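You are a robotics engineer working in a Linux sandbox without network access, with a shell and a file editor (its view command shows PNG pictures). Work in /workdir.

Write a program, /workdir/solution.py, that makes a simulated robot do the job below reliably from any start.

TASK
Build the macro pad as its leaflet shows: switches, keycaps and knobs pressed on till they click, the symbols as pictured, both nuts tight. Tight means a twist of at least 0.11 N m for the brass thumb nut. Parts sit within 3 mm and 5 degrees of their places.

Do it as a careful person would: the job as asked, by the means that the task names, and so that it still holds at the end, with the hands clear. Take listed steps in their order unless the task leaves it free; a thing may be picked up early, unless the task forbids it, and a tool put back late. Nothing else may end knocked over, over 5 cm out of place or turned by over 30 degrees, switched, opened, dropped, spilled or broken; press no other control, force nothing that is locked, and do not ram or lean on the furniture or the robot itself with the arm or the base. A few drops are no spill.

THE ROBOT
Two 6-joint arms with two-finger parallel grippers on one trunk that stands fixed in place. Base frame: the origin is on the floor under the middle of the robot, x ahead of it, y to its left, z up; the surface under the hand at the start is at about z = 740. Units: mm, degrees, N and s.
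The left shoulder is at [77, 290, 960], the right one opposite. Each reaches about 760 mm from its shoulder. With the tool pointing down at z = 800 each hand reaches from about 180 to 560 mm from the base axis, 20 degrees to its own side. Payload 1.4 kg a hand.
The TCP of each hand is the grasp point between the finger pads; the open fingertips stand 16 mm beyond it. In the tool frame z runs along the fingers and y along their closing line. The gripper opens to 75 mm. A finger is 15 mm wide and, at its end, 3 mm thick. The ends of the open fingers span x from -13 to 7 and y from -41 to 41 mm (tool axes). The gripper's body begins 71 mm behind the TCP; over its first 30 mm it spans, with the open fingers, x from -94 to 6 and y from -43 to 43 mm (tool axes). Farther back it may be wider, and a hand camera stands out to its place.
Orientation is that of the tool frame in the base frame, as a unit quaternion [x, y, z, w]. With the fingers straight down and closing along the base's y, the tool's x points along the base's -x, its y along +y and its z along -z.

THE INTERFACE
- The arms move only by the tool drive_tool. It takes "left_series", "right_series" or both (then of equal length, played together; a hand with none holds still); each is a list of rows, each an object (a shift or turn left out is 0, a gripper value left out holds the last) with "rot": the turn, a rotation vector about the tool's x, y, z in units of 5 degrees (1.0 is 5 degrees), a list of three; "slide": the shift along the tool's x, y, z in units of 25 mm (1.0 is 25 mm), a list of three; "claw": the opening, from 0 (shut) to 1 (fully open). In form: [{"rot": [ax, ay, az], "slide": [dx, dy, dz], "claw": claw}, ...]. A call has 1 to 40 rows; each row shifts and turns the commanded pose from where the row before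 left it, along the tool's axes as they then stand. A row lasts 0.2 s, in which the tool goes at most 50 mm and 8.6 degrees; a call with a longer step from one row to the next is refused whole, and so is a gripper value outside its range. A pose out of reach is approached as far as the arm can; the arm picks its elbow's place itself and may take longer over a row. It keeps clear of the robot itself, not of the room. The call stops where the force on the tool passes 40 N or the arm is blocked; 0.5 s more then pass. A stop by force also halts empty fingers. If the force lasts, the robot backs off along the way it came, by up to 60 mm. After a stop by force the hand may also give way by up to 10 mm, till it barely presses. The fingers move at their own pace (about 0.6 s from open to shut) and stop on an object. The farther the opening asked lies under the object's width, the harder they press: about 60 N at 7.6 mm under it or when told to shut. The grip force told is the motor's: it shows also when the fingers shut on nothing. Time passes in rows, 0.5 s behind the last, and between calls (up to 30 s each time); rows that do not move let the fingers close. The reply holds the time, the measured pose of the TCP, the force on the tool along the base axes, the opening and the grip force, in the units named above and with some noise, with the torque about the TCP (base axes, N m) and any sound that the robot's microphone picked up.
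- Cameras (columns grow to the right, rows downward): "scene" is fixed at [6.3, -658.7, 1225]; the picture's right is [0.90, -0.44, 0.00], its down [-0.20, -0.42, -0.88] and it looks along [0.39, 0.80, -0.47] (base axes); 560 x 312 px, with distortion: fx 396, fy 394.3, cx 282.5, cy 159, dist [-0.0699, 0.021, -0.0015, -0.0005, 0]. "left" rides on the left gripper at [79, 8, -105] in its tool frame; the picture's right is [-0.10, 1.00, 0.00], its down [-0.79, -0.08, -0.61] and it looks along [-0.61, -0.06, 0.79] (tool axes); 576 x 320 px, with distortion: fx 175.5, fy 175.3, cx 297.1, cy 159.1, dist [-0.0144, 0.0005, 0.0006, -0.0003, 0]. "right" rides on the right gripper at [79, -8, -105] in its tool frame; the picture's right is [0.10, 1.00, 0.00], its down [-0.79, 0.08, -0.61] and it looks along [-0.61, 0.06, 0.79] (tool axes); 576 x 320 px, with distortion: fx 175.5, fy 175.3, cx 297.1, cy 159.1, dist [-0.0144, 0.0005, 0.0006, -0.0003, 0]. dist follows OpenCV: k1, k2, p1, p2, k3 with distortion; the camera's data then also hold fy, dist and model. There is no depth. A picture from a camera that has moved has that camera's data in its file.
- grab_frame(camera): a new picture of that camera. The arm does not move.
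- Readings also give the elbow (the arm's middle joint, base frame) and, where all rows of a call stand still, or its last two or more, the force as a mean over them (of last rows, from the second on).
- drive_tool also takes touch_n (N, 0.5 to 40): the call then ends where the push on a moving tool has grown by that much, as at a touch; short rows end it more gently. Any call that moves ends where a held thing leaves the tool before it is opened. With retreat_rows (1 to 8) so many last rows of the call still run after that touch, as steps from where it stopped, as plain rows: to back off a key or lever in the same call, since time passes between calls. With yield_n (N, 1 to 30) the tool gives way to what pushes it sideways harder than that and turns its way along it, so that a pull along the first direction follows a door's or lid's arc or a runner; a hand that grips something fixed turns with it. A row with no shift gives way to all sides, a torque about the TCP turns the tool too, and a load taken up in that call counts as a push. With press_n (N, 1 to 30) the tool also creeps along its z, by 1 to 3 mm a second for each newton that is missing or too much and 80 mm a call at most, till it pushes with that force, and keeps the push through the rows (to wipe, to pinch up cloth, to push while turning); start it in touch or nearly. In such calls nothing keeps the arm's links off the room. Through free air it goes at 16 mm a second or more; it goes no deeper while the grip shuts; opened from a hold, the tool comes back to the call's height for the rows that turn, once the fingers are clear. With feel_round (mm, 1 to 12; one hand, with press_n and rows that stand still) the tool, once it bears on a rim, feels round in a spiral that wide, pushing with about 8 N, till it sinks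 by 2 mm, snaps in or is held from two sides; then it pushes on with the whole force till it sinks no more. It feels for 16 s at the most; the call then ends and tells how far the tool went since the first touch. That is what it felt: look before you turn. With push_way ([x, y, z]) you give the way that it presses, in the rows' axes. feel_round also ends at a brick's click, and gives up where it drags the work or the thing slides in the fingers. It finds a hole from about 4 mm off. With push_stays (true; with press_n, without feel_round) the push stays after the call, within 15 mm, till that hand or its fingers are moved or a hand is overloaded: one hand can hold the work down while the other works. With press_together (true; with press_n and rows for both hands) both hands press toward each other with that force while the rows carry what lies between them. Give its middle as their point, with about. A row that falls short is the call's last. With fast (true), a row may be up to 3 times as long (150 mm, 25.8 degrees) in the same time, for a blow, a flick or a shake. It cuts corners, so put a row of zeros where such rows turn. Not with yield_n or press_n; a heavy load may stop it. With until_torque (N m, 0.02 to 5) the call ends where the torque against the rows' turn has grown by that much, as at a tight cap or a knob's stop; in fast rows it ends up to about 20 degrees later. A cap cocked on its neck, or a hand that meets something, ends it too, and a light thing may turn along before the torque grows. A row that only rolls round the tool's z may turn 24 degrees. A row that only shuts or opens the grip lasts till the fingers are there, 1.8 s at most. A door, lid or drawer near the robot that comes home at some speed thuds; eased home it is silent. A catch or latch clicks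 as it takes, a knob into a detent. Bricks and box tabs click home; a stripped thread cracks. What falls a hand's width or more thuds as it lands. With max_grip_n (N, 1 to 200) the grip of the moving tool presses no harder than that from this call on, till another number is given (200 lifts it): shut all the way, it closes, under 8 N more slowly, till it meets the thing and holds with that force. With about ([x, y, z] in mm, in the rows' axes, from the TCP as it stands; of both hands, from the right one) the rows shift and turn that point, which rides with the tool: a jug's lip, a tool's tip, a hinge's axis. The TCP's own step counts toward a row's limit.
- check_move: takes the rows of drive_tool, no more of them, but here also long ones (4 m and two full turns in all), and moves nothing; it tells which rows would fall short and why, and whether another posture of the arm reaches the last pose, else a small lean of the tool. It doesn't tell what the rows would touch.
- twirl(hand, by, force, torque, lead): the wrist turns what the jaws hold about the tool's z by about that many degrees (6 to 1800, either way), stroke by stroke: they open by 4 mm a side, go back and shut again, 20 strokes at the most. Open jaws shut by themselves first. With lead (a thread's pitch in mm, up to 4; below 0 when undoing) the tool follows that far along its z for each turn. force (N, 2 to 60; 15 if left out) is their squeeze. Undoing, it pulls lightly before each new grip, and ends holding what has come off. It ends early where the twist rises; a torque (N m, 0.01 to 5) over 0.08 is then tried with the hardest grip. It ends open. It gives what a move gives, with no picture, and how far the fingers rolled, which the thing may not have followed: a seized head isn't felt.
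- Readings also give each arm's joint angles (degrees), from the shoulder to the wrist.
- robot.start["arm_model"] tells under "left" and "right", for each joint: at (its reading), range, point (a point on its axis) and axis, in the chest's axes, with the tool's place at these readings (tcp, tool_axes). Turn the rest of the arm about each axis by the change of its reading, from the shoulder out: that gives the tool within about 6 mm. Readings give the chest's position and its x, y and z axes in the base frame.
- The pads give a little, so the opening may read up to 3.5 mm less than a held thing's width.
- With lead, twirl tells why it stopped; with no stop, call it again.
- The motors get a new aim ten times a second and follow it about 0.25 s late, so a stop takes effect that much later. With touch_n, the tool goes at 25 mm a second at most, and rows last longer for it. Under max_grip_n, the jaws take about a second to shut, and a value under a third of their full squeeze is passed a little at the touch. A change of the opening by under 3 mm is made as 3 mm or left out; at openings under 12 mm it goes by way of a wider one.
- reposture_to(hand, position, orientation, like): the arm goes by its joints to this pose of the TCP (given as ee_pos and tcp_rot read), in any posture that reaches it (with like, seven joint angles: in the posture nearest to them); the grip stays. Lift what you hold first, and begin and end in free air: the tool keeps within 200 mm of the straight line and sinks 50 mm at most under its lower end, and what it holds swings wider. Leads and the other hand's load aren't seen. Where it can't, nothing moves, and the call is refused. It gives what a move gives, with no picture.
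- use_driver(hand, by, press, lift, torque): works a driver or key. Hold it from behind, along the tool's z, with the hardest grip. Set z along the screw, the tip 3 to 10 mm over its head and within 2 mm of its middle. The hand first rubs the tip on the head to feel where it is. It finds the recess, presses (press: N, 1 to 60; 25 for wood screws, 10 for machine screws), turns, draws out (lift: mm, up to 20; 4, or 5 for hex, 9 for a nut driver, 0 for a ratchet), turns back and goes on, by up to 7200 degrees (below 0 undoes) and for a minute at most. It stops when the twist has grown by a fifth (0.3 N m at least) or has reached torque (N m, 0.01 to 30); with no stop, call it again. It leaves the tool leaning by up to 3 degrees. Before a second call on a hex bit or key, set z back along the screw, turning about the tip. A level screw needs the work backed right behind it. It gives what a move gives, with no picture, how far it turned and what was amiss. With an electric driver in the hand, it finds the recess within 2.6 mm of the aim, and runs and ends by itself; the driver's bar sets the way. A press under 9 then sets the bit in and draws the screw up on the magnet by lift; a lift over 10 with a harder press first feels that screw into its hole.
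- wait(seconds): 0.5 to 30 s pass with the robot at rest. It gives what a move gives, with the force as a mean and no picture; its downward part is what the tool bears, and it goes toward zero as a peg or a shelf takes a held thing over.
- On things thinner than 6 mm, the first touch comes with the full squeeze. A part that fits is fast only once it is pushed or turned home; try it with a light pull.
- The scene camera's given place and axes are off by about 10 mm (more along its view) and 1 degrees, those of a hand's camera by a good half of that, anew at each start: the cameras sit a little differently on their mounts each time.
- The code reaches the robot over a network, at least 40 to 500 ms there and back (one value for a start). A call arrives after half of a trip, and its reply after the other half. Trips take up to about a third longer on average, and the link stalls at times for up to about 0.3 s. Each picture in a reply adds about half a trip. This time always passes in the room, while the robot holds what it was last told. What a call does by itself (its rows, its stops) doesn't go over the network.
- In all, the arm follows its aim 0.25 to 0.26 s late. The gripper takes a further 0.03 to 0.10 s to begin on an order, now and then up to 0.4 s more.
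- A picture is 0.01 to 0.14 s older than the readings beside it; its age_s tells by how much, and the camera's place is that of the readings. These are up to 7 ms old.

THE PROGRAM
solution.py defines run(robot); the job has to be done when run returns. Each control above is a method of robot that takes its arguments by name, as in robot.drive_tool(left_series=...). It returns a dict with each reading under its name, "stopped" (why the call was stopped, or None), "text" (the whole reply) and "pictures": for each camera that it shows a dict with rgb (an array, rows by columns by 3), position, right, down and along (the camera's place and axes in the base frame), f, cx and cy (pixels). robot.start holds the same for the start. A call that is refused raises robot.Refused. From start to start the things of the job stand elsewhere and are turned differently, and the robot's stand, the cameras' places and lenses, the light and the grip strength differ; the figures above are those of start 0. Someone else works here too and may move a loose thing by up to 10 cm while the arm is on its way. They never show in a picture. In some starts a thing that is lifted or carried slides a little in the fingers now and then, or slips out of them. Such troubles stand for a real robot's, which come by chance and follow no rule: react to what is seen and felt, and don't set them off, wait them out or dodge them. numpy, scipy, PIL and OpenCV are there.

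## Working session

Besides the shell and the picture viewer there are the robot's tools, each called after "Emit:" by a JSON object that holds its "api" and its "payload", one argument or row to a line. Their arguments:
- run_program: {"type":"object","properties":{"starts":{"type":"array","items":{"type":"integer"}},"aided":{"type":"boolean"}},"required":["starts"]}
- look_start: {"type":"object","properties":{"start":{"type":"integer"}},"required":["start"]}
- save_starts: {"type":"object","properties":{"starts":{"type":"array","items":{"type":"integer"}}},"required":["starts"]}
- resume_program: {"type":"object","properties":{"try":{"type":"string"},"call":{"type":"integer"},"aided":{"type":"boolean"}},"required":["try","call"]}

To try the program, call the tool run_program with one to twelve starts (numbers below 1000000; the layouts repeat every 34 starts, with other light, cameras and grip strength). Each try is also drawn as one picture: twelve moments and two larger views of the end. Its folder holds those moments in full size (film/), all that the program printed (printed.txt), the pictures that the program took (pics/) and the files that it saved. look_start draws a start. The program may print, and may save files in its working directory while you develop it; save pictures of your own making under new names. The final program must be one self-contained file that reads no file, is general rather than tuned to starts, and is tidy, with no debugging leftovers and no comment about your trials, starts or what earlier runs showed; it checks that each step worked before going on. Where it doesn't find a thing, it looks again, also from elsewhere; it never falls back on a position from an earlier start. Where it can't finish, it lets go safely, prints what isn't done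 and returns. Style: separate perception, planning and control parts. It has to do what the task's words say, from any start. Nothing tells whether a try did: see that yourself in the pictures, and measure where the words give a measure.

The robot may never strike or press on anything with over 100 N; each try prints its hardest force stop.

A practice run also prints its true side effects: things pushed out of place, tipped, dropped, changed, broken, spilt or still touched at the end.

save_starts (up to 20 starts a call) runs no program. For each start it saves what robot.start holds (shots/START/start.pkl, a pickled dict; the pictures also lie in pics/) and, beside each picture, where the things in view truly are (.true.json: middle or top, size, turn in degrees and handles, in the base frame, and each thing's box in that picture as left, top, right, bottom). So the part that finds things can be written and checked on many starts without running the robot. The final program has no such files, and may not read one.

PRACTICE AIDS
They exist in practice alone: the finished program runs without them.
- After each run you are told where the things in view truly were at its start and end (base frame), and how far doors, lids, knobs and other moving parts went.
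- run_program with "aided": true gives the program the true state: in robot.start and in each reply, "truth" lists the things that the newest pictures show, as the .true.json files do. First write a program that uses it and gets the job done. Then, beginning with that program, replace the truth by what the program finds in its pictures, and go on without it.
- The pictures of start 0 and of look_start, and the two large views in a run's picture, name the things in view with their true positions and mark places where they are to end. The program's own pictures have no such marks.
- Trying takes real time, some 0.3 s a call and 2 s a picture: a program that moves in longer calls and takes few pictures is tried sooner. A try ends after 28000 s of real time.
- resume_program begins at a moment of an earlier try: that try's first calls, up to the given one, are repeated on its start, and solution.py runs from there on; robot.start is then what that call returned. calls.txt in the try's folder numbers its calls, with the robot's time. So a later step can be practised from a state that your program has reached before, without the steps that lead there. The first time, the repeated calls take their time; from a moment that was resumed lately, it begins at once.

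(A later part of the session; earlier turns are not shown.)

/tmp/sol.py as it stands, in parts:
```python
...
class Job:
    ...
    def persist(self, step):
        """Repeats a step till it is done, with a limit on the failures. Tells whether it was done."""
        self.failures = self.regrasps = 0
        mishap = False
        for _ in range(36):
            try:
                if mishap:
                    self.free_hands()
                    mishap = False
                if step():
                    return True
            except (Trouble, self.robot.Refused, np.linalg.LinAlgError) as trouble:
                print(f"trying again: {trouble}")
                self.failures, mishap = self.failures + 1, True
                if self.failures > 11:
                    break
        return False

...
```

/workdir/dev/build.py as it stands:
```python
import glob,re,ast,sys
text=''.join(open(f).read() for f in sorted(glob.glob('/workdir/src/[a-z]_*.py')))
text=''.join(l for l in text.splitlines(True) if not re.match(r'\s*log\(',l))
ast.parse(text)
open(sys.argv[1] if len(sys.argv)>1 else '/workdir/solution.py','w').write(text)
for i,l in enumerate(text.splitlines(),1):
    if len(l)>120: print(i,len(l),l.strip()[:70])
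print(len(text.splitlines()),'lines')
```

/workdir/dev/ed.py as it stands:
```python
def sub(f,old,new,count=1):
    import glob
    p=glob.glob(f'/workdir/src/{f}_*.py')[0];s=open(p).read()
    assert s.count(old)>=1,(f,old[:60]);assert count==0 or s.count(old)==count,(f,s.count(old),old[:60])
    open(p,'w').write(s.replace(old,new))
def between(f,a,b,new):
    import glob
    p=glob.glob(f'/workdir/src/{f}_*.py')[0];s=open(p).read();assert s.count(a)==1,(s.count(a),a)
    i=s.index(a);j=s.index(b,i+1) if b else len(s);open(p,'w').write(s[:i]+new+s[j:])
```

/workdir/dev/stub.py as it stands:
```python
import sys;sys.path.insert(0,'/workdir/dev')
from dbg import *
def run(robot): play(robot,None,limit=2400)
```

```bash
cd /workdir; for s in 20 23 27 31; do echo == $s; grep -E " stroke |DONE nut" runs/047_start$s/log.txt | grep -B4 "DONE nut" | cut -c1-200; done
```

```text
== 20
702 stroke 1 None [-0.07 0.07 0.09] [5.1 -2.1 0.9] <nut [56 117 34] y-52 t0> case[55.1 -0.6]-0.1
707 stroke 1 None [-0.01 0.06 0.12] [-0.2 0.0 -1.0] <nut [56 117 33] y127 t0> case[55.4 -0.4]-0.2
713 stroke 1 stopped in row 8 (left hand): the torque grew by t [-0.10 0.02 -0.01] [3.5 -0.5 1.0] <nut [57 117 33] y-52 t0> case[55.7 -0.4]-0.4
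720 stroke 1 stopped in row 3 (left hand): the torque grew by t [0.00 -0.02 -0.02] [3.8 -0.5 1.2] <nut [57 117 33] y-80 t0> case[55.7 -0.5]-0.5
722 DONE nut 1 clock 1729 real 1807 cpu 132
--
838 stroke 1 None [0.00 0.02 0.05] [4.7 1.1 -0.1] <nut [57 -119 34] y-173 t0> case[57.1 0.9]0.1
844 stroke 1 None [0.06 -0.09 0.09] [4.7 2.6 0.1] <nut [59 -119 33] y7 t0> case[57.9 0.9]0.5
851 stroke 1 stopped in row 7 (right hand): the torque grew by  [0.04 -0.12 0.01] [1.5 2.2 1.2] <nut [60 -119 33] y-172 t0> case[58.4 0.8]0.8
859 stroke 1 stopped in row 8 (right hand): the torque grew by  [0.02 -0.10 0.02] [2.4 3.0 0.8] <nut [60 -119 33] y163 t0> case[58.3 0.7]0.8
861 DONE nut 2 clock 2122 real 2222 cpu 139
== 23
609 stroke 1 None [0.04 0.19 0.06] [5.4 -2.0 0.7] <nut [45 119 34] y-178 t0> case[41.7 -0.2]-1.1
615 stroke 1 None [-0.17 -0.06 0.06] [4.3 -2.2 0.3] <nut [46 119 33] y2 t0> case[42.2 -0.2]-1.4
620 stroke 1 stopped in row 10 (left hand): the torque grew by  [-0.10 0.03 -0.06] [1.5 -1.2 0.9] <nut [47 119 33] y-177 t0> case[42.6 -0.3]-1.6
626 stroke 1 stopped in row 3 (left hand): the torque grew by t [0.04 0.06 -0.11] [4.9 -1.4 2.0] <nut [46 119 33] y143 t0> case[42.4 -0.0]-1.6
628 DONE nut 1 clock 1345 real 1506 cpu 110
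--
784 stroke 0 None [0.05 -0.03 0.08] [4.7 2.6 -1.1] <nut [38 -117 34] y-174 t0> case[42.3 -0.0]-1.8
796 stroke 0 None [0.13 -0.02 0.08] [-1.2 -0.2 -2.3] <nut [38 -117 33] y65 t0> case[42.2 -0.1]-1.9
802 stroke 1 stopped in row 20 (right hand): the torque grew by [-0.09 0.06 0.03] [0.2 -0.4 -0.6] <nut [38 -117 33] y-58 t0> case[42.4 -0.2]-1.9
810 stroke 1 stopped in row 3 (right hand): the torque grew by  [0.02 0.07 0.00] [2.3 2.5 0.4] <nut [38 -117 33] y-154 t0> case[42.3 -0.2]-1.9
812 DONE nut 2 clock 1760 real 1961 cpu 117
== 27
600 stroke 1 None [0.03 0.22 0.08] [6.3 -3.0 0.1] <nut [24 120 34] y-172 t0> case[21.3 1.5]-1.2
605 stroke 1 None [-0.09 -0.14 0.08] [4.1 -0.3 -0.6] <nut [23 120 33] y8 t0> case[21.1 1.5]-1.1
613 stroke 1 stopped in row 9 (left hand): the torque grew by t [-0.07 -0.02 0.03] [-0.5 0.6 0.2] <nut [24 120 33] y-172 t0> case[21.4 1.6]-1.2
618 stroke 1 stopped in row 3 (left hand): the torque grew by t [-0.05 -0.14 -0.06] [2.0 -0.5 1.9] <nut [24 120 33] y157 t0> case[21.4 1.5]-1.2
620 DONE nut 1 clock 1178 real 1365 cpu 97
--
809 stroke 1 None [-0.13 0.23 0.09] [10.4 5.7 1.2] <nut [18 -116 33] y86 t0> case[20.7 1.5]-1.4
817 stroke 1 None [-0.01 -0.01 0.18] [5.7 4.0 -0.9] <nut [18 -116 33] y-41 t0> case[20.7 1.4]-1.5
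828 stroke 1 stopped in row 4 (right hand): the torque grew by  [0.08 -0.07 -0.01] [0.6 0.5 0.4] <nut [18 -116 33] y-161 t0> case[20.5 1.3]-1.5
833 stroke 1 stopped in row 4 (right hand): the torque grew by  [-0.02 0.08 -0.07] [1.3 1.3 0.5] <nut [18 -116 33] y-161 t0> case[20.6 1.3]-1.5
835 DONE nut 2 clock 1610 real 1928 cpu 104
== 31
458 stroke 1 None [-0.11 0.13 0.07] [5.6 -2.3 0.0] <nut [57 118 34] y133 t0> case[55.2 0.2]-0.4
463 stroke 1 None [-0.10 -0.07 0.03] [3.7 -2.3 -0.8] <nut [57 118 33] y-47 t0> case[55.6 0.2]-0.6
468 stroke 1 stopped in row 10 (left hand): the torque grew by  [-0.15 -0.02 -0.01] [3.4 -0.4 0.2] <nut [58 118 33] y133 t0> case[55.7 0.2]-0.7
473 stroke 1 stopped in row 3 (left hand): the torque grew by t [0.05 -0.06 0.02] [2.7 -0.7 0.3] <nut [57 118 33] y98 t0> case[55.4 0.3]-0.6
475 DONE nut 1 clock 1035 real 1189 cpu 105
--
602 stroke 1 None [-0.04 -0.02 0.09] [5.1 2.4 -0.9] <nut [58 -118 34] y4 t0> case[57.9 1.4]0.3
607 stroke 1 None [0.04 -0.13 0.09] [3.8 1.5 -0.7] <nut [59 -118 33] y-176 t0> case[57.9 1.3]0.3
615 stroke 1 stopped in row 6 (right hand): the torque grew by  [-0.11 -0.12 -0.04] [3.3 2.6 1.3] <nut [59 -118 33] y4 t0> case[58.2 1.4]0.5
621 stroke 1 stopped in row 7 (right hand): the torque grew by  [-0.04 -0.13 -0.05] [2.8 2.0 1.3] <nut [59 -118 33] y-16 t0> case[58.3 1.5]0.5
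623 DONE nut 2 clock 1400 real 1640 cpu 112
```

```bash
cd /workdir/dev; python - <<'E'
from ed import *
sub('m','for _ in range(36):','for _ in range(48):')
sub('m','if self.failures > 11:','if self.failures > 15:')
E
python build.py /tmp/sol.py; python lint.py /tmp/sol.py; cp stub.py ../solution.py; cat > sm.sh <<'E'
#!/bin/bash
# summary of a run's troubles
for d in /workdir/runs/$1_start*; do echo "== $(basename $d): $(tail -1 $d/printed.txt)"; grep -E "FAILED|TROUBLE|CRASH|surplus" $d/log.txt | cut -c1-130; done
E
chmod +x sm.sh
```

```text
3008 lines
undefined set()
```

Emit:
{"api": "run_program", "payload": {
  "starts": [300,301,302,303,304,305,306,307,308,309,310,326],
  "aided": true
}}

```text
start 300: the program ran to its end; ended at 1679 s after 1024 calls; force stops 0; side effects: none; picture: runs/049_start300/film.png
truly, at the start (base frame, mm): wooden top frame middle [415.0, 130.0, 765.0], turned -90.0 degrees; key switch middle [478.0, 56.0, 760.0], turned -99.0 degrees; key switch middle [589.0, 47.0, 760.0], turned -155.0 degrees; key switch middle [644.0, 90.0, 748.0], turned -109.0 degrees; key switch middle [381.0, 322.0, 760.0], turned -116.0 degrees; key switch middle [396.0, 396.0, 760.0], turned 165.0 degrees; brass thumb nut middle [311.0, 195.0, 747.0], turned 106.0 degrees; brass thumb nut middle [319.0, 277.0, 747.0], turned 135.0 degrees; white keycap middle [508.0, -29.0, 758.0], turned 36.0 degrees; green keycap middle [317.0, 90.0, 746.0], turned -31.0 degrees; red keycap middle [597.0, -204.0, 746.0], turned 51.0 degrees; blue keycap middle [366.0, -124.0, 758.0], turned 121.0 degrees; yellow keycap middle [321.0, -198.0, 746.0], turned -168.0 degrees; encoder knob middle [591.0, -2.0, 760.0], turned 71.0 degrees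; encoder knob middle [490.0, -145.0, 760.0], turned -58.0 degrees; macro pad board middle [475.0, 130.0, 751.0], turned -90.0 degrees
truly, at the end (base frame, mm): wooden top frame middle [438.0, 126.0, 765.0], turned -90.0 degrees; key switch middle [497.0, 211.0, 774.0], turned -91.0 degrees; key switch middle [496.0, 153.0, 774.0], turned 179.0 degrees; key switch middle [496.0, 134.0, 774.0], turned 179.0 degrees; key switch middle [496.0, 192.0, 774.0], turned 179.0 degrees; key switch middle [496.0, 173.0, 774.0], turned 89.0 degrees; brass thumb nut middle [335.0, 110.0, 748.0], turned -114.0 degrees; brass thumb nut middle [319.0, 277.0, 747.0], turned 135.0 degrees; white keycap middle [509.0, -29.0, 758.0], turned 36.0 degrees; green keycap middle [317.0, 90.0, 746.0], turned -31.0 degrees; red keycap middle [597.0, -204.0, 746.0], turned 51.0 degrees; blue keycap middle [367.0, -124.0, 758.0], turned 121.0 degrees; yellow keycap middle [321.0, -198.0, 746.0], turned -168.0 degrees; encoder knob middle [592.0, -2.0, 760.0], turned 71.0 degrees; encoder knob middle [491.0, -145.0, 760.0], turned -58.0 degrees; macro pad board middle [476.0, 130.0, 751.0], turned -90.0 degrees
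trying again: something has slipped out of the fingers
trying again: the frame does not lie well in the fingers
trying again: the frame does not lie well in the fingers
trying again: the frame does not lie well in the fingers
trying again: the frame is not where it was
trying again: the frame does not lie well in the fingers
trying again: the frame does not lie well in the fingers
trying again: the frame is not where it was
trying again: the frame is not where it was
trying again: the frame does not lie well in the fingers
trying again: the frame does not lie well in the fingers
trying again: the frame does not lie well in the fingers
trying again: the frame does not lie well in the fingers
trying again: the frame does not lie well in the fingers
trying again: the frame does not lie well in the fingers
trying again: the case is not where it was
trying again: the case is not where it was
trying again: the case is not where it was
trying again: the case is not where it was
trying again: the case is not where it was
trying again: the case or the frame is not to be found
trying again: the right arm was stopped: out of reach
trying again: the right arm was stopped: out of reach
trying again: the right arm was stopped: out of reach
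trying again: the right arm was stopped: out of reach
trying again: the right arm was stopped: out of reach
trying again: the right arm was stopped: out of reach
trying again: the right arm was stopped: out of reach
trying again: the left arm was stopped: out of reach
trying again: the left arm was stopped: out of reach
trying again: the left arm was stopped: out of reach
trying again: the left arm was stopped: out of reach
failed ['the frame', 'nut 1'] left 8 calls 1024

start 301: the program ran to its end; ended at 2208 s after 1085 calls; force stops 0; side effects: none; picture: runs/049_start301/film.png
truly, at the start (base frame, mm): wooden top frame middle [315.0, -20.0, 765.0], turned -90.0 degrees; key switch middle [533.0, -23.0, 748.0], turned -24.0 degrees; key switch middle [282.0, 264.0, 760.0], turned 175.0 degrees; key switch middle [540.0, 84.0, 748.0], turned -49.0 degrees; key switch middle [323.0, 186.0, 760.0], turned 26.0 degrees; key switch middle [370.0, 335.0, 748.0], turned -65.0 degrees; brass thumb nut middle [520.0, 23.0, 747.0], turned -118.0 degrees; brass thumb nut middle [535.0, 195.0, 747.0], turned -150.0 degrees; white keycap middle [541.0, -172.0, 746.0], turned -102.0 degrees; green keycap middle [475.0, -204.0, 758.0], turned -45.0 degrees; red keycap middle [208.0, -336.0, 746.0], turned 175.0 degrees; blue keycap middle [552.0, -258.0, 746.0], turned -128.0 degrees; yellow keycap middle [396.0, -314.0, 758.0], turned -158.0 degrees; encoder knob middle [257.0, -200.0, 760.0], turned -180.0 degrees; encoder knob middle [480.0, -356.0, 748.0], turned 165.0 degrees; macro pad board middle [375.0, -20.0, 751.0], turned -90.0 degrees
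truly, at the end (base frame, mm): wooden top frame middle [435.0, -20.0, 775.0], turned -90.0 degrees; key switch middle [435.0, 43.0, 774.0], turned -180.0 degrees; brass thumb nut middle [435.0, -139.0, 785.0], turned 134.0 degrees; brass thumb nut middle [435.0, 97.0, 785.0], turned 167.0 degrees; white keycap middle [435.0, 62.0, 785.0], turned -91.0 degrees; green keycap middle [435.0, 43.0, 785.0], turned -94.0 degrees; red keycap middle [435.0, 23.0, 785.0], turned -90.0 degrees; blue keycap middle [435.0, 4.0, 785.0], turned -90.0 degrees; yellow keycap middle [435.0, -15.0, 785.0], turned -90.0 degrees; encoder knob middle [435.0, -95.0, 787.0], turned 45.0 degrees; encoder knob middle [435.0, -55.0, 787.0], turned -150.0 degrees
trying again: the fingers do not get round the switch
trying again: something has slipped out of the fingers
trying again: the nut does not lie well in the fingers
failed [] left 0 calls 1085

start 302: the program ran to its end; ended at 2377 s after 1083 calls; force stops 0; side effects: none; picture: runs/049_start302/film.png
truly, at the start (base frame, mm): wooden top frame middle [315.0, -20.0, 765.0], turned -90.0 degrees; key switch middle [370.0, 273.0, 760.0], turned -159.0 degrees; key switch middle [531.0, -106.0, 748.0], turned 36.0 degrees; key switch middle [403.0, 243.0, 760.0], turned -149.0 degrees; key switch middle [229.0, 19.0, 747.0], turned 70.0 degrees; key switch middle [518.0, 316.0, 748.0], turned 107.0 degrees; brass thumb nut middle [513.0, 12.0, 747.0], turned 127.0 degrees; brass thumb nut middle [236.0, 233.0, 747.0], turned -164.0 degrees; white keycap middle [546.0, -162.0, 746.0], turned 171.0 degrees; green keycap middle [236.0, -30.0, 749.0], turned 109.0 degrees; red keycap middle [404.0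, -232.0, 758.0], turned 140.0 degrees; blue keycap middle [260.0, -232.0, 758.0], turned -46.0 degrees; yellow keycap middle [369.0, -255.0, 758.0], turned 180.0 degrees; encoder knob middle [372.0, -105.0, 760.0], turned 33.0 degrees; encoder knob middle [484.0, -312.0, 760.0], turned 172.0 degrees; macro pad board middle [375.0, -20.0, 751.0], turned -90.0 degrees
truly, at the end (base frame, mm): wooden top frame middle [434.0, -19.0, 775.0], turned -91.0 degrees; key switch middle [435.0, 63.0, 774.0], turned 179.0 degrees; key switch middle [435.0, 6.0, 774.0], turned 179.0 degrees; key switch middle [435.0, 44.0, 774.0], turned 180.0 degrees; key switch middle [434.0, -13.0, 774.0], turned 179.0 degrees; key switch middle [435.0, 25.0, 774.0], turned 90.0 degrees; brass thumb nut middle [436.0, 99.0, 785.0], turned 22.0 degrees; brass thumb nut middle [433.0, -137.0, 785.0], turned 29.0 degrees; white keycap middle [435.0, 63.0, 785.0], turned -91.0 degrees; green keycap middle [435.0, 44.0, 785.0], turned -91.0 degrees; red keycap middle [435.0, 25.0, 785.0], turned -91.0 degrees; blue keycap middle [435.0, 6.0, 785.0], turned -92.0 degrees; yellow keycap middle [434.0, -13.0, 785.0], turned -91.0 degrees; encoder knob middle [434.0, -93.0, 787.0], turned -13.0 degrees; encoder knob middle [434.0, -53.0, 787.0], turned -143.0 degrees
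failed [] left 0 calls 1083

start 303: the program ran to its end; ended at 2285 s after 1140 calls; force stops 0; side effects: none; picture: runs/049_start303/film.png
truly, at the start (base frame, mm): wooden top frame middle [315.0, 30.0, 765.0], turned -90.0 degrees; key switch middle [397.0, 351.0, 748.0], turned -9.0 degrees; key switch middle [500.0, 346.0, 748.0], turned -167.0 degrees; key switch middle [377.0, 384.0, 748.0], turned 140.0 degrees; key switch middle [427.0, 220.0, 760.0], turned 37.0 degrees; key switch middle [485.0, 397.0, 748.0], turned -98.0 degrees; brass thumb nut middle [516.0, 36.0, 747.0], turned -38.0 degrees; brass thumb nut middle [244.0, 312.0, 747.0], turned -48.0 degrees; white keycap middle [576.0, 62.0, 746.0], turned -138.0 degrees; green keycap middle [543.0, -64.0, 746.0], turned 51.0 degrees; red keycap middle [292.0, -315.0, 746.0], turned -177.0 degrees; blue keycap middle [352.0, -189.0, 758.0], turned -172.0 degrees; yellow keycap middle [521.0, -310.0, 746.0], turned 31.0 degrees; encoder knob middle [506.0, 84.0, 748.0], turned 13.0 degrees; encoder knob middle [449.0, -289.0, 751.0], turned 3.0 degrees; macro pad board middle [375.0, 30.0, 751.0], turned -90.0 degrees
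truly, at the end (base frame, mm): wooden top frame middle [434.0, 31.0, 775.0], turned -90.0 degrees; key switch middle [435.0, 93.0, 774.0], turned -90.0 degrees; key switch middle [435.0, 36.0, 774.0], turned 180.0 degrees; key switch middle [435.0, 74.0, 774.0], turned 90.0 degrees; key switch middle [435.0, 112.0, 774.0], turned -1.0 degrees; key switch middle [435.0, 55.0, 774.0], turned 180.0 degrees; brass thumb nut middle [434.0, 148.0, 785.0], turned 93.0 degrees; brass thumb nut middle [435.0, -88.0, 785.0], turned -22.0 degrees; white keycap middle [435.0, 112.0, 785.0], turned -91.0 degrees; green keycap middle [435.0, 93.0, 785.0], turned -88.0 degrees; red keycap middle [435.0, 74.0, 785.0], turned -89.0 degrees; blue keycap middle [435.0, 55.0, 785.0], turned -89.0 degrees; yellow keycap middle [435.0, 36.0, 785.0], turned -90.0 degrees; encoder knob middle [435.0, -4.0, 787.0], turned -122.0 degrees; encoder knob middle [435.0, -44.0, 787.0], turned -108.0 degrees
failed [] left 0 calls 1140

start 304: the program ran to its end; ended at 2382 s after 1245 calls; force stops 0; side effects: none; picture: runs/049_start304/film.png
truly, at the start (base frame, mm): wooden top frame middle [315.0, -20.0, 765.0], turned -90.0 degrees; key switch middle [472.0, 289.0, 748.0], turned -178.0 degrees; key switch middle [339.0, 318.0, 748.0], turned 90.0 degrees; key switch middle [489.0, 81.0, 760.0], turned 5.0 degrees; key switch middle [281.0, 173.0, 760.0], turned 88.0 degrees; key switch middle [229.0, 124.0, 748.0], turned -63.0 degrees; brass thumb nut middle [320.0, 249.0, 759.0], turned 149.0 degrees; brass thumb nut middle [525.0, -41.0, 747.0], turned -173.0 degrees; white keycap middle [241.0, -110.0, 746.0], turned -169.0 degrees; green keycap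 middle [541.0, -115.0, 746.0], turned 6.0 degrees; red keycap middle [531.0, -334.0, 746.0], turned -121.0 degrees; blue keycap middle [258.0, -266.0, 758.0], turned 35.0 degrees; yellow keycap middle [423.0, -291.0, 758.0], turned 79.0 degrees; encoder knob middle [260.0, -191.0, 760.0], turned -45.0 degrees; encoder knob middle [264.0, -339.0, 748.0], turned 128.0 degrees; macro pad board middle [375.0, -20.0, 751.0], turned -90.0 degrees
truly, at the end (base frame, mm): wooden top frame middle [434.0, -21.0, 775.0], turned -90.0 degrees; key switch middle [435.0, 62.0, 774.0], turned 89.0 degrees; key switch middle [435.0, -15.0, 774.0], turned -180.0 degrees; brass thumb nut middle [435.0, 97.0, 785.0], turned 119.0 degrees; brass thumb nut middle [435.0, -139.0, 785.0], turned -113.0 degrees; white keycap middle [435.0, 62.0, 785.0], turned -90.0 degrees; green keycap middle [435.0, 43.0, 785.0], turned -89.0 degrees; red keycap middle [435.0, 23.0, 785.0], turned -90.0 degrees; blue keycap middle [435.0, 4.0, 785.0], turned -90.0 degrees; yellow keycap middle [435.0, -15.0, 785.0], turned -90.0 degrees; encoder knob middle [435.0, -95.0, 787.0], turned -31.0 degrees; encoder knob middle [435.0, -55.0, 787.0], turned 154.0 degrees
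trying again: something has slipped out of the fingers
failed [] left 0 calls 1245

start 305: the program ran to its end; ended at 2340 s after 1321 calls; force stops 0; side effects: none; picture: runs/049_start305/film.png
truly, at the start (base frame, mm): wooden top frame middle [365.0, -20.0, 765.0], turned -90.0 degrees; key switch middle [531.0, 339.0, 748.0], turned 141.0 degrees; key switch middle [261.0, -72.0, 747.0], turned 34.0 degrees; key switch middle [579.0, 146.0, 748.0], turned 114.0 degrees; key switch middle [343.0, 290.0, 748.0], turned -3.0 degrees; key switch middle [568.0, 50.0, 748.0], turned 147.0 degrees; brass thumb nut middle [290.0, 152.0, 747.0], turned -94.0 degrees; brass thumb nut middle [569.0, 187.0, 747.0], turned 159.0 degrees; white keycap middle [361.0, -210.0, 758.0], turned -128.0 degrees; green keycap middle [532.0, -226.0, 758.0], turned -155.0 degrees; red keycap middle [526.0, -347.0, 746.0], turned -99.0 degrees; blue keycap middle [282.0, -234.0, 746.0], turned -48.0 degrees; yellow keycap middle [639.0, -386.0, 746.0], turned 19.0 degrees; encoder knob middle [472.0, -230.0, 760.0], turned 101.0 degrees; encoder knob middle [332.0, -252.0, 760.0], turned 102.0 degrees
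truly, at the end (base frame, mm): wooden top frame middle [464.0, -19.0, 775.0], turned -91.0 degrees; key switch middle [466.0, 63.0, 774.0], turned 89.0 degrees; brass thumb nut middle [462.0, -137.0, 785.0], turned 19.0 degrees; brass thumb nut middle [467.0, 99.0, 785.0], turned 115.0 degrees; white keycap middle [466.0, 63.0, 785.0], turned -91.0 degrees; green keycap middle [466.0, 44.0, 785.0], turned -92.0 degrees; red keycap middle [465.0, 25.0, 785.0], turned -91.0 degrees; blue keycap middle [465.0, 6.0, 785.0], turned -91.0 degrees; yellow keycap middle [465.0, -13.0, 785.0], turned -91.0 degrees; encoder knob middle [463.0, -93.0, 787.0], turned 131.0 degrees; encoder knob middle [464.0, -53.0, 787.0], turned 130.0 degrees
failed [] left 0 calls 1321

start 306: the program ran to its end; ended at 2100 s after 1106 calls; force stops 0; side effects: none; picture: runs/049_start306/film.png
truly, at the start (base frame, mm): wooden top frame middle [365.0, 30.0, 765.0], turned -90.0 degrees; key switch middle [409.0, 356.0, 748.0], turned 29.0 degrees; key switch middle [577.0, -19.0, 748.0], turned -131.0 degrees; key switch middle [542.0, 119.0, 760.0], turned -9.0 degrees; key switch middle [537.0, 192.0, 760.0], turned -103.0 degrees; key switch middle [522.0, 368.0, 748.0], turned 133.0 degrees; brass thumb nut middle [575.0, 39.0, 747.0], turned 72.0 degrees; brass thumb nut middle [441.0, 193.0, 759.0], turned 86.0 degrees; white keycap middle [528.0, -151.0, 758.0], turned 97.0 degrees; green keycap middle [287.0, 131.0, 746.0], turned -126.0 degrees; red keycap middle [413.0, -262.0, 758.0], turned -76.0 degrees; blue keycap middle [319.0, -263.0, 758.0], turned 172.0 degrees; yellow keycap middle [415.0, -212.0, 758.0], turned 95.0 degrees;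 encoder knob middle [292.0, -8.0, 748.0], turned 4.0 degrees; encoder knob middle [474.0, -260.0, 760.0], turned -106.0 degrees; macro pad board middle [425.0, 30.0, 751.0], turned -90.0 degrees
truly, at the end (base frame, mm): wooden top frame middle [444.0, 32.0, 775.0], turned -91.0 degrees; key switch middle [445.0, 94.0, 774.0], turned -1.0 degrees; key switch middle [445.0, 37.0, 774.0], turned 90.0 degrees; key switch middle [445.0, 56.0, 774.0], turned 180.0 degrees; key switch middle [445.0, 113.0, 774.0], turned 90.0 degrees; brass thumb nut middle [444.0, -87.0, 785.0], turned -9.0 degrees; brass thumb nut middle [445.0, 149.0, 785.0], turned 26.0 degrees; green keycap middle [445.0, 94.0, 785.0], turned -91.0 degrees; red keycap middle [445.0, 75.0, 785.0], turned -89.0 degrees; yellow keycap middle [445.0, 37.0, 785.0], turned -91.0 degrees; encoder knob middle [444.0, -43.0, 787.0], turned -56.0 degrees; encoder knob middle [444.0, -3.0, 787.0], turned -61.0 degrees
failed [] left 0 calls 1106

start 307: the program ran to its end; ended at 2613 s after 1444 calls; force stops 0; side effects: none; picture: runs/049_start307/film.png
truly, at the start (base frame, mm): wooden top frame middle [365.0, -70.0, 765.0], turned -90.0 degrees; key switch middle [473.0, 144.0, 760.0], turned -73.0 degrees; key switch middle [534.0, 113.0, 760.0], turned 178.0 degrees; key switch middle [430.0, 96.0, 760.0], turned 94.0 degrees; key switch middle [276.0, -11.0, 748.0], turned -95.0 degrees; key switch middle [462.0, 283.0, 748.0], turned -140.0 degrees; brass thumb nut middle [288.0, 49.0, 748.0], turned -86.0 degrees; brass thumb nut middle [287.0, 113.0, 747.0], turned 12.0 degrees; white keycap middle [588.0, -117.0, 746.0], turned -128.0 degrees; green keycap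 middle [312.0, -104.0, 758.0], turned -5.0 degrees; red keycap middle [585.0, -400.0, 746.0], turned -94.0 degrees; blue keycap middle [412.0, -363.0, 758.0], turned -8.0 degrees; yellow keycap middle [624.0, -294.0, 746.0], turned 17.0 degrees; encoder knob middle [585.0, -63.0, 748.0], turned -78.0 degrees; encoder knob middle [291.0, -349.0, 748.0], turned -39.0 degrees; macro pad board middle [425.0, -70.0, 751.0], turned -90.0 degrees
truly, at the end (base frame, mm): wooden top frame middle [450.0, -71.0, 775.0], turned -93.0 degrees; key switch middle [454.0, -8.0, 774.0], turned 87.0 degrees; key switch middle [455.0, 11.0, 774.0], turned -93.0 degrees; key switch middle [451.0, -65.0, 774.0], turned 87.0 degrees; brass thumb nut middle [444.0, -189.0, 785.0], turned -58.0 degrees; brass thumb nut middle [457.0, 47.0, 785.0], turned -129.0 degrees; white keycap middle [455.0, 11.0, 785.0], turned -92.0 degrees; green keycap middle [454.0, -8.0, 785.0], turned -94.0 degrees; red keycap middle [453.0, -27.0, 785.0], turned -94.0 degrees; blue keycap middle [452.0, -46.0, 785.0], turned -94.0 degrees; yellow keycap middle [451.0, -65.0, 785.0], turned -94.0 degrees; encoder knob middle [447.0, -145.0, 787.0], turned 173.0 degrees; encoder knob middle [449.0, -105.0, 787.0], turned -102.0 degrees
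trying again: the switch is not in its seat
trying again: the switch does not go in
trying again: the switch does not go in
trying again: the switch is not where it was
trying again: the knob is not where it was
failed [] left 0 calls 1444

start 308: the program ran to its end; ended at 2726 s after 1430 calls; force stops 0; side effects: none; picture: runs/049_start308/film.png
truly, at the start (base frame, mm): wooden top frame middle [365.0, -120.0, 765.0], turned -90.0 degrees; key switch middle [554.0, 155.0, 748.0], turned 178.0 degrees; key switch middle [415.0, 42.0, 760.0], turned 57.0 degrees; key switch middle [598.0, -158.0, 748.0], turned -117.0 degrees; key switch middle [363.0, 57.0, 760.0], turned -73.0 degrees; key switch middle [408.0, 177.0, 760.0], turned 150.0 degrees; brass thumb nut middle [287.0, -194.0, 747.0], turned 84.0 degrees; brass thumb nut middle [586.0, 70.0, 747.0], turned -65.0 degrees; white keycap middle [265.0, -101.0, 746.0], turned -113.0 degrees; green keycap middle [427.0, -308.0, 758.0], turned -116.0 degrees; red keycap middle [628.0, -379.0, 746.0], turned 160.0 degrees; blue keycap middle [481.0, -447.0, 746.0], turned 39.0 degrees; yellow keycap middle [282.0, -420.0, 746.0], turned -120.0 degrees; encoder knob middle [295.0, -281.0, 751.0], turned -88.0 degrees; encoder knob middle [447.0, -350.0, 760.0], turned -11.0 degrees; macro pad board middle [425.0, -120.0, 751.0], turned -90.0 degrees
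truly, at the end (base frame, mm): wooden top frame middle [453.0, -120.0, 775.0], turned -90.0 degrees; key switch middle [453.0, -114.0, 774.0], turned 0.0 degrees; key switch middle [453.0, -57.0, 774.0], turned 179.0 degrees; key switch middle [453.0, -95.0, 774.0], turned -1.0 degrees; key switch middle [453.0, -38.0, 774.0], turned -90.0 degrees; key switch middle [453.0, -76.0, 774.0], turned 90.0 degrees; brass thumb nut middle [454.0, -2.0, 785.0], turned -19.0 degrees; brass thumb nut middle [452.0, -238.0, 785.0], turned -132.0 degrees; white keycap middle [453.0, -38.0, 785.0], turned -90.0 degrees; green keycap middle [453.0, -57.0, 785.0], turned -91.0 degrees; red keycap middle [453.0, -76.0, 785.0], turned -90.0 degrees; blue keycap middle [453.0, -95.0, 785.0], turned -90.0 degrees; yellow keycap middle [453.0, -114.0, 785.0], turned -91.0 degrees; encoder knob middle [452.0, -194.0, 787.0], turned 148.0 degrees; encoder knob middle [452.0, -154.0, 787.0], turned 19.0 degrees; macro pad board middle [425.0, -120.0, 751.0], turned -90.0 degrees
trying again: the nut is not where it was
trying again: the case is not where it was
failed [] left 0 calls 1430

start 309: the program ran to its end; ended at 2620 s after 1264 calls; force stops 0; side effects: none; picture: runs/049_start309/film.png
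truly, at the start (base frame, mm): wooden top frame middle [415.0, 30.0, 765.0], turned -90.0 degrees; key switch middle [367.0, 190.0, 760.0], turned -59.0 degrees; key switch middle [319.0, 165.0, 748.0], turned 88.0 degrees; key switch middle [616.0, 208.0, 747.0], turned -78.0 degrees; key switch middle [385.0, 348.0, 748.0], turned 159.0 degrees; key switch middle [366.0, 49.0, 760.0], turned 173.0 degrees; brass thumb nut middle [628.0, 24.0, 747.0], turned -111.0 degrees; brass thumb nut middle [336.0, 0.0, 747.0], turned 164.0 degrees; white keycap middle [583.0, -91.0, 758.0], turned 48.0 degrees; green keycap middle [306.0, -96.0, 746.0], turned -90.0 degrees; red keycap middle [324.0, -281.0, 746.0], turned 7.0 degrees; blue keycap middle [589.0, -264.0, 758.0], turned 142.0 degrees; yellow keycap middle [531.0, -266.0, 758.0], turned -42.0 degrees; encoder knob middle [621.0, -17.0, 748.0], turned 13.0 degrees; encoder knob middle [356.0, -192.0, 760.0], turned -95.0 degrees; macro pad board middle [475.0, 30.0, 751.0], turned -90.0 degrees
truly, at the end (base frame, mm): wooden top frame middle [495.0, 35.0, 775.0], turned -92.0 degrees; key switch middle [495.0, 41.0, 774.0], turned 177.0 degrees; key switch middle [496.0, 60.0, 774.0], turned -2.0 degrees; brass thumb nut middle [491.0, -83.0, 785.0], turned 110.0 degrees; brass thumb nut middle [499.0, 153.0, 785.0], turned -68.0 degrees; white keycap middle [498.0, 117.0, 785.0], turned -92.0 degrees; green keycap middle [497.0, 98.0, 785.0], turned -92.0 degrees; red keycap middle [496.0, 79.0, 785.0], turned -92.0 degrees; blue keycap middle [496.0, 60.0, 785.0], turned -92.0 degrees; yellow keycap middle [495.0, 41.0, 785.0], turned -92.0 degrees; encoder knob middle [492.0, -39.0, 787.0], turned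 11.0 degrees; encoder knob middle [494.0, 1.0, 787.0], turned -53.0 degrees
trying again: the nut is not where it was
trying again: the fingers do not get round the knob
failed [] left 0 calls 1264

start 310: the program ran to its end; ended at 2560 s after 1261 calls; force stops 0; side effects: none; picture: runs/049_start310/film.png
truly, at the start (base frame, mm): wooden top frame middle [415.0, -20.0, 765.0], turned -90.0 degrees; key switch middle [332.0, 190.0, 748.0], turned -179.0 degrees; key switch middle [587.0, -96.0, 760.0], turned 102.0 degrees; key switch middle [315.0, 237.0, 748.0], turned -43.0 degrees; key switch middle [533.0, 158.0, 760.0], turned -12.0 degrees; key switch middle [386.0, 298.0, 748.0], turned -44.0 degrees; brass thumb nut middle [343.0, 6.0, 747.0], turned -117.0 degrees; brass thumb nut middle [443.0, 194.0, 759.0], turned 77.0 degrees; white keycap middle [331.0, -144.0, 746.0], turned -58.0 degrees; green keycap middle [458.0, -219.0, 758.0], turned -111.0 degrees; red keycap middle [401.0, -273.0, 758.0], turned 6.0 degrees; blue keycap middle [682.0, -280.0, 746.0], turned 172.0 degrees; yellow keycap middle [398.0, -311.0, 758.0], turned -40.0 degrees; encoder knob middle [367.0, -228.0, 760.0], turned 178.0 degrees; encoder knob middle [565.0, -358.0, 748.0], turned -62.0 degrees; macro pad board middle [475.0, -20.0, 751.0], turned -90.0 degrees
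truly, at the end (base frame, mm): wooden top frame middle [496.0, -18.0, 775.0], turned -89.0 degrees; key switch middle [495.0, 65.0, 774.0], turned -179.0 degrees; key switch middle [496.0, -11.0, 774.0], turned -179.0 degrees; brass thumb nut middle [497.0, -135.0, 785.0], turned -100.0 degrees; brass thumb nut middle [495.0, 101.0, 785.0], turned 52.0 degrees; white keycap middle [495.0, 65.0, 785.0], turned -91.0 degrees; green keycap middle [496.0, 46.0, 785.0], turned -88.0 degrees; red keycap middle [496.0, 27.0, 785.0], turned -89.0 degrees; blue keycap middle [496.0, 8.0, 785.0], turned -90.0 degrees; yellow keycap middle [496.0, -11.0, 785.0], turned -90.0 degrees; encoder knob middle [497.0, -51.0, 787.0], turned -167.0 degrees; encoder knob middle [497.0, -91.0, 787.0], turned -32.0 degrees
trying again: the nut does not go in
failed [] left 0 calls 1261

start 326: the program ran to its end; ended at 2365 s after 1241 calls; force stops 0; side effects: none; picture: runs/049_start326/film.png
truly, at the start (base frame, mm): wooden top frame middle [315.0, 30.0, 765.0], turned -90.0 degrees; key switch middle [273.0, 253.0, 760.0], turned -69.0 degrees; key switch middle [222.0, 68.0, 747.0], turned -57.0 degrees; key switch middle [528.0, 281.0, 748.0], turned -46.0 degrees; key switch middle [232.0, 224.0, 748.0], turned -88.0 degrees; key switch middle [525.0, 221.0, 748.0], turned 105.0 degrees; brass thumb nut middle [484.0, 7.0, 759.0], turned -14.0 degrees; brass thumb nut middle [436.0, 369.0, 747.0], turned 179.0 degrees; white keycap middle [540.0, 101.0, 746.0], turned 142.0 degrees; green keycap middle [519.0, 105.0, 749.0], turned 62.0 degrees; red keycap middle [528.0, -241.0, 746.0], turned -39.0 degrees; blue keycap middle [417.0,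 -243.0, 758.0], turned -73.0 degrees; yellow keycap middle [513.0, -325.0, 746.0], turned 163.0 degrees; encoder knob middle [368.0, -159.0, 760.0], turned 28.0 degrees; encoder knob middle [450.0, -298.0, 748.0], turned 26.0 degrees; macro pad board middle [375.0, 30.0, 751.0], turned -90.0 degrees
truly, at the end (base frame, mm): wooden top frame middle [435.0, 31.0, 775.0], turned -89.0 degrees; key switch middle [436.0, 36.0, 774.0], turned 1.0 degrees; key switch middle [435.0, 55.0, 774.0], turned -179.0 degrees; key switch middle [435.0, 113.0, 774.0], turned 90.0 degrees; brass thumb nut middle [437.0, -87.0, 785.0], turned -45.0 degrees; brass thumb nut middle [434.0, 149.0, 785.0], turned 177.0 degrees; white keycap middle [435.0, 113.0, 785.0], turned -89.0 degrees; green keycap middle [435.0, 94.0, 785.0], turned -90.0 degrees; red keycap middle [435.0, 75.0, 785.0], turned -89.0 degrees; blue keycap middle [435.0, 55.0, 785.0], turned -90.0 degrees; yellow keycap middle [436.0, 36.0, 785.0], turned -89.0 degrees; encoder knob middle [436.0, -3.0, 787.0], turned 44.0 degrees; encoder knob middle [437.0, -43.0, 787.0], turned 72.0 degrees
trying again: the fingers do not get round the nut
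trying again: the green keycap is not where it was
failed [] left 0 calls 1241
```

```bash
cd /workdir; awk '/DONE switch 5/{f=1} f' runs/049_start300/log.txt | cut -c1-230 | head -120
```

```text
446 DONE switch 5 clock 868 real 1021 cpu 139
446 plan frame 0.00 left (-90 0.00 0) 
455    frame 0.77 173 [0.2 1.0 -0.7][0.6 0.4 0.1] 
456 reply stopped in row 8 (left hand): the held thing left the tool; the commanded pose is now the measured one 
456 TROUBLE something has slipped out of the fingers 
461 locate 1 ((186 199) (53 136) (1 139)) [-0.4 -0.0 -0.2][0.1 -0.0 0.0] 
463 locate 1 ((204 218) (49 117) (0 131)) [-0.4 -0.2 0.3][0.1 0.0 -0.1] 
465 locate 1 ((276 280) (64 134) (0 138)) [-0.2 -0.1 0.2][-0.1 0.0 -0.2] 
465 plan frame 1.17 left (-90 0.00 0) 
490 TROUBLE the frame does not lie well in the fingers 
491 plan frame 3.59 left (-90 20.0 -15) 
494 locate 1 ((69 115) (54 64) (81 167)) [0.4 -1.2 -4.5][-0.0 -0.2 -0.1] 
504 locate 1 ((69 111) (56 61) (68 160)) [0.1 0.3 1.0][-0.1 -0.3 0.1] 
513 locate 1 ((106 112) (55 62) (66 160)) [0.2 0.5 0.9][0.0 0.1 -0.0] 
515 TROUBLE the frame does not lie well in the fingers 
516 plan frame 6.16 right (90 38.0 -15) 
521 locate 1 ((165 185) (26 81) (90 167)) [2.0 -2.8 0.3][-0.1 0.4 0.2] 
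542 TROUBLE the frame does not lie well in the fingers 
543 plan frame 6.68 left (-90 0.00 0) 
557 locate 1 ((71 71) (33 46) (9 139)) [-0.1 0.4 1.0][0.0 -0.1 0.3] 
557 TROUBLE the frame is not where it was 
560 locate 1 ((196 211) (54 114) (13 186)) [-0.5 -0.3 -0.4][0.2 0.0 0.0] 
562 locate 1 ((143 148) (85 115) (21 138)) [-0.1 -0.5 0.4][0.0 0.0 -0.0] 
564 locate 1 ((349 352) (56 110) (9 180)) [-0.2 0.1 -0.1][-0.0 0.0 -0.1] 
564 plan frame 7.96 left (-90 0.00 -15) 
578 locate 1 ((70 70) (34 47) (62 152)) [0.2 -0.0 1.0][0.1 -0.2 -0.2] 
587 locate 1 ((70 70) (35 55) (40 157)) [-0.9 -0.2 -0.1][-0.1 -0.2 0.1] 
589 TROUBLE the frame does not lie well in the fingers 
590 plan frame 7.73 left (-90 30.0 -15) 
593 locate 1 ((125 129) (68 71) (74 168)) [-0.8 -0.2 -0.4][0.0 0.1 0.0] 
603 locate 1 ((117 122) (64 68) (65 164)) [0.0 0.1 0.4][-0.1 -0.2 -0.1] 
612 locate 1 ((118 123) (64 68) (65 164)) [-0.2 -0.0 -0.1][-0.0 -0.1 0.0] 
614 TROUBLE the frame does not lie well in the fingers 
615 plan frame 13.6 left (-90 0.00 15) 
618 locate 1 ((76 76) (38 49) (0 158)) [-0.1 0.5 -0.6][0.0 -0.0 0.1] 
618 TROUBLE the frame is not where it was 
621 locate 1 ((139 141) (57 87) (4 126)) [-1.1 -0.6 0.3][0.0 0.0 -0.1] 
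623 locate 1 ((160 169) (166 198) (5 186)) [0.3 0.1 0.7][0.0 -0.1 -0.1] 
625 locate 1 ((332 339) (66 106) (17 185)) [-0.5 -0.2 -0.4][-0.1 0.0 -0.1] 
625 plan frame 6.45 left (-90 20.0 15) 
638 locate 1 ((114 119) (57 64) (38 182)) [-0.6 -0.1 0.4][0.1 -0.3 0.0] 
638 TROUBLE the frame is not where it was 
641 locate 1 ((175 180) (63 118) (19 141)) [-0.6 -0.3 -0.6][0.1 0.0 0.0] 
643 locate 1 ((223 242) (48 106) (16 174)) [-0.6 -0.4 -0.1][-0.0 -0.0 -0.1] 
645 locate 1 ((290 299) (33 72) (20 179)) [-0.2 -0.2 -0.2][0.0 -0.0 -0.1] 
645 plan frame 9.38 left (-90 10.0 30) 
658 locate 1 ((77 80) (37 59) (73 199)) [-0.5 0.3 0.5][-0.1 -0.3 -0.1] 
667 locate 1 ((76 79) (36 59) (61 199)) [-0.5 0.2 -0.4][-0.2 -0.1 -0.1] 
669 TROUBLE the frame does not lie well in the fingers 
670 plan frame 8.71 left (-90 30.0 0) 
673 locate 1 ((81 133) (69 73) (83 183)) [1.0 -2.6 -3.7][-0.2 -0.5 -0.2] 
683 locate 1 ((78 131) (67 71) (80 184)) [-0.1 -0.6 -0.5][-0.3 -0.2 0.1] 
692 locate 1 ((78 128) (68 70) (74 178)) [0.2 -0.1 -0.3][0.1 -0.2 0.0] 
694 TROUBLE the frame does not lie well in the fingers 
695 plan frame 10.7 left (-90 38.0 15) 
719 TROUBLE the frame does not lie well in the fingers 
720 plan frame 10.7 left (-90 0.00 30) 
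723 locate 1 ((47 78) (36 51) (85 165)) [0.9 0.5 -3.6][-0.1 -0.4 0.0] 
744 TROUBLE the frame does not lie well in the fingers 
745 plan frame 13.5 left (-90 20.0 15) 
770 TROUBLE the frame does not lie well in the fingers 
771 plan frame 11.8 left (90 0.00 15) 
774 locate 1 ((44 77) (5 62) (112 174)) [2.7 2.2 -3.0][-0.0 -0.1 -0.0] 
784 locate 1 ((42 74) (4 48) (103 146)) [1.0 -1.0 0.2][-0.1 -0.1 -0.0] 
793 locate 1 ((43 75) (4 47) (99 137)) [0.7 0.4 -0.0][-0.1 0.0 0.0] 
795 TROUBLE the frame does not lie well in the fingers 
796 plan frame 12.5 right (90 38.0 -15) 
800 locate 1 ((181 192) (10 87) (141 167)) [2.2 -1.3 1.1][-0.1 0.8 0.2] 
800 TROUBLE the case is not where it was 
800 FAILED the frame 
802 locate 1 ((276 292) (123 127) (67 186)) [-1.5 0.7 -0.7][-0.2 -0.1 0.2] 
804 locate 1 ((254 263) (53 105) (43 177)) [-1.1 1.3 -0.4][-0.0 -0.0 0.2] 
806 locate 1 ((234 242) (84 117) (28 140)) [-0.1 -0.2 -0.6][-0.1 -0.0 0.0] 
812 plan fit nut [-163.0 65.5 -4.9]y0t0 (left y-135 l0 o27 sq1 c0.0) 0.00 -105 
816 locate 1 ((97 98) (44 106) (49 54)) [-1.1 0.5 -0.7][0.1 0.3 -0.0] 
816 hover 320 302 337 0 [-164.3 65.9 -4.9]y0t0 [-166.7 64.1 -5.5]y0t180 #816 <nut [-164 65 -5] y106 t0>
821 locate 1 ((94 97) (17 71) (21 23)) [-0.4 -0.1 0.3][-0.0 0.1 -0.1] 
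825 locate 1 ((93 94) (0 47) (0 1)) [-0.0 0.2 0.2][0.1 0.0 -0.0] 
826 closed 15.8 17.1 [-0.3 -0.1 -0.4][0.0 0.2 -0.2] [2.0 0.0 13.4] wanted [1.5 0.0 13.0] <nut [-164 65 -5] y106 t0> case[-40.8 -7.8]-0.2
828    held 366 0.00 0.00 0.00 
830 locate 1 ((135 145) (1 38) (9 45)) [-0.0 -0.1 -0.0][-0.0 0.1 -0.0] 
830    held 395 0.20 0.00 0.00 
833 locate 1 ((132 137) (1 88) (80 80)) [-1.5 1.0 -0.0][-0.0 -0.3 0.1] 
833 TROUBLE the case is not where it was 
837 locate 1 ((142 159) (4 51) (31 33)) [-0.5 0.2 0.2][0.1 -0.1 0.1] 
837    held 545 0.00 0.00 0.00 
839 locate 1 ((131 153) (2 49) (32 32)) [0.2 0.5 -0.1][0.0 -0.1 0.1] 
841 put [-48.1 174.8 7.1]y-135t0 [0.1 0.2 0.1][0.0 0.1 -0.1] <nut [-48 177 12] y-23 t0> case[-40.7 -7.8]-0.2
851 locate 1 ((216 234) (31 154) (122 163)) [-0.4 0.7 -0.3][-0.1 -0.1 0.1] 
855 inspect [-48.1 174.8 7.1] 3 449 nut [-48.3 175.4 7.1]y0t0 (#851 #853 #855) <nut [-48 175 7] y-23 t0>
855 spots 
855 plan fit nut [-48.3 175.4 7.1]y0t0 (left y45 l0 o27 sq1 c0.0) 0.34 -30.0 
857 hover 444 439 442 0 [-48.5 175.2 7.1]y0t0 [-47.7 175.7 5.5]y0t0 #857 <nut [-48 175 7] y-23 t0>
864 closed 15.8 17.1 [0.2 -0.3 -0.4][-0.1 0.1 -0.2] [1.3 0.0 13.4] wanted [1.5 0.0 13.0] <nut [-48 175 7] y-23 t0> case[-154.7 -125.5]-0.0
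866    held 520 0.28 0.00 -0.00 
868    held 511 0.32 0.00 -0.00 
876    held 325 0.79 0.00 -0.00 
876 gauge [15.0 0.0] [2.2 -0.9 -4.5] 1.70 [4.1 0.0 9.8] #876 <nut [-144 -9 24] y-98 t0> case[-160.6 -125.4]0.0
878 locate 1 ((125 152) (58 132) (112 133)) [0.4 -0.3 -0.3][0.0 0.0 0.0] 
878    held 270 0.86 0.00 -0.00 
878 gauge [15.0 0.0] [-0.4 0.3 -5.4] 0.40 [6.8 0.0 5.8] #878 <nut [-145 -9 19] y-99 t0> case[-161.3 -125.5]0.0
880    held 241 0.08 0.00 -0.00 
880 gauge [15.0 0.0] [-0.9 -0.4 -4.3] 1.40 [9.7 0.0 1.8] #880 <nut [-144 -11 16] y-99 t0> case[-161.5 -125.4]0.0
882 locate 1 ((116 137) (59 132) (105 129)) [0.0 -0.3 -0.1][-0.0 0.0 -0.0] 
882    held 257 1.57 0.00 -0.00 
882 gauge [15.0 0.0] [-1.3 0.8 -5.5] 2.10 [11.7 0.0 -2.2] #882 <nut [-142 -12 11] y-99 t0> case[-161.7 -125.4]0.0
884 locate 1 ((114 136) (58 132) (99 126)) [0.1 0.1 0.1][0.0 0.0 0.0] 
884    held 208 0.05 0.00 -0.00 
884 gauge [15.0 0.0] [-0.6 0.6 -4.4] 2.30 [14.7 0.0 -6.2] #884 <nut [-139 -13 8] y-98 t0> case[-161.6 -125.4]0.1
889 locate 1 ((121 140) (56 129) (107 134)) [0.5 0.2 -0.5][0.0 0.0 0.2] 
889 peck [0.00 0.00] [-0.5 -0.9 -4.2] 1.40 0 #889 <nut [-152 -15 18] y-98 t0> case[-162.2 -125.2]0.0
890 locate 1 ((122 140) (51 130) (103 133)) [0.2 -0.1 -0.2][0.1 0.0 0.0] 
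890    held 229 0.77 0.00 -0.00 
890 pressed 0 4.32 0.77 #890 <nut [-152 -15 18] y-98 t0> case[-162.4 -125.2]-0.0
894    height 33.2 113 [0.2 0.1 13.8] [-165.7 -7.7 41.1]y-82t43 (#894) 
896 locate 1 ((121 135) (8 66) (150 215)) [-0.6 -1.1 -0.2][-0.1 -0.2 0.0] 
896    height -102 -68.2 [0.4 0.0 13.6] [-166.8 -7.2 42.7]y-82t42 (#894 #896) 
898 locate 1 ((80 81) (2 154) (86 95)) [-0.5 1.0 1.6][0.3 -0.1 0.1] 
898 TROUBLE the case is not where it was 
903 locate 1 ((250 252) (4 153) (201 272)) [-1.2 1.2 0.6][0.3 0.1 -0.2] 
```

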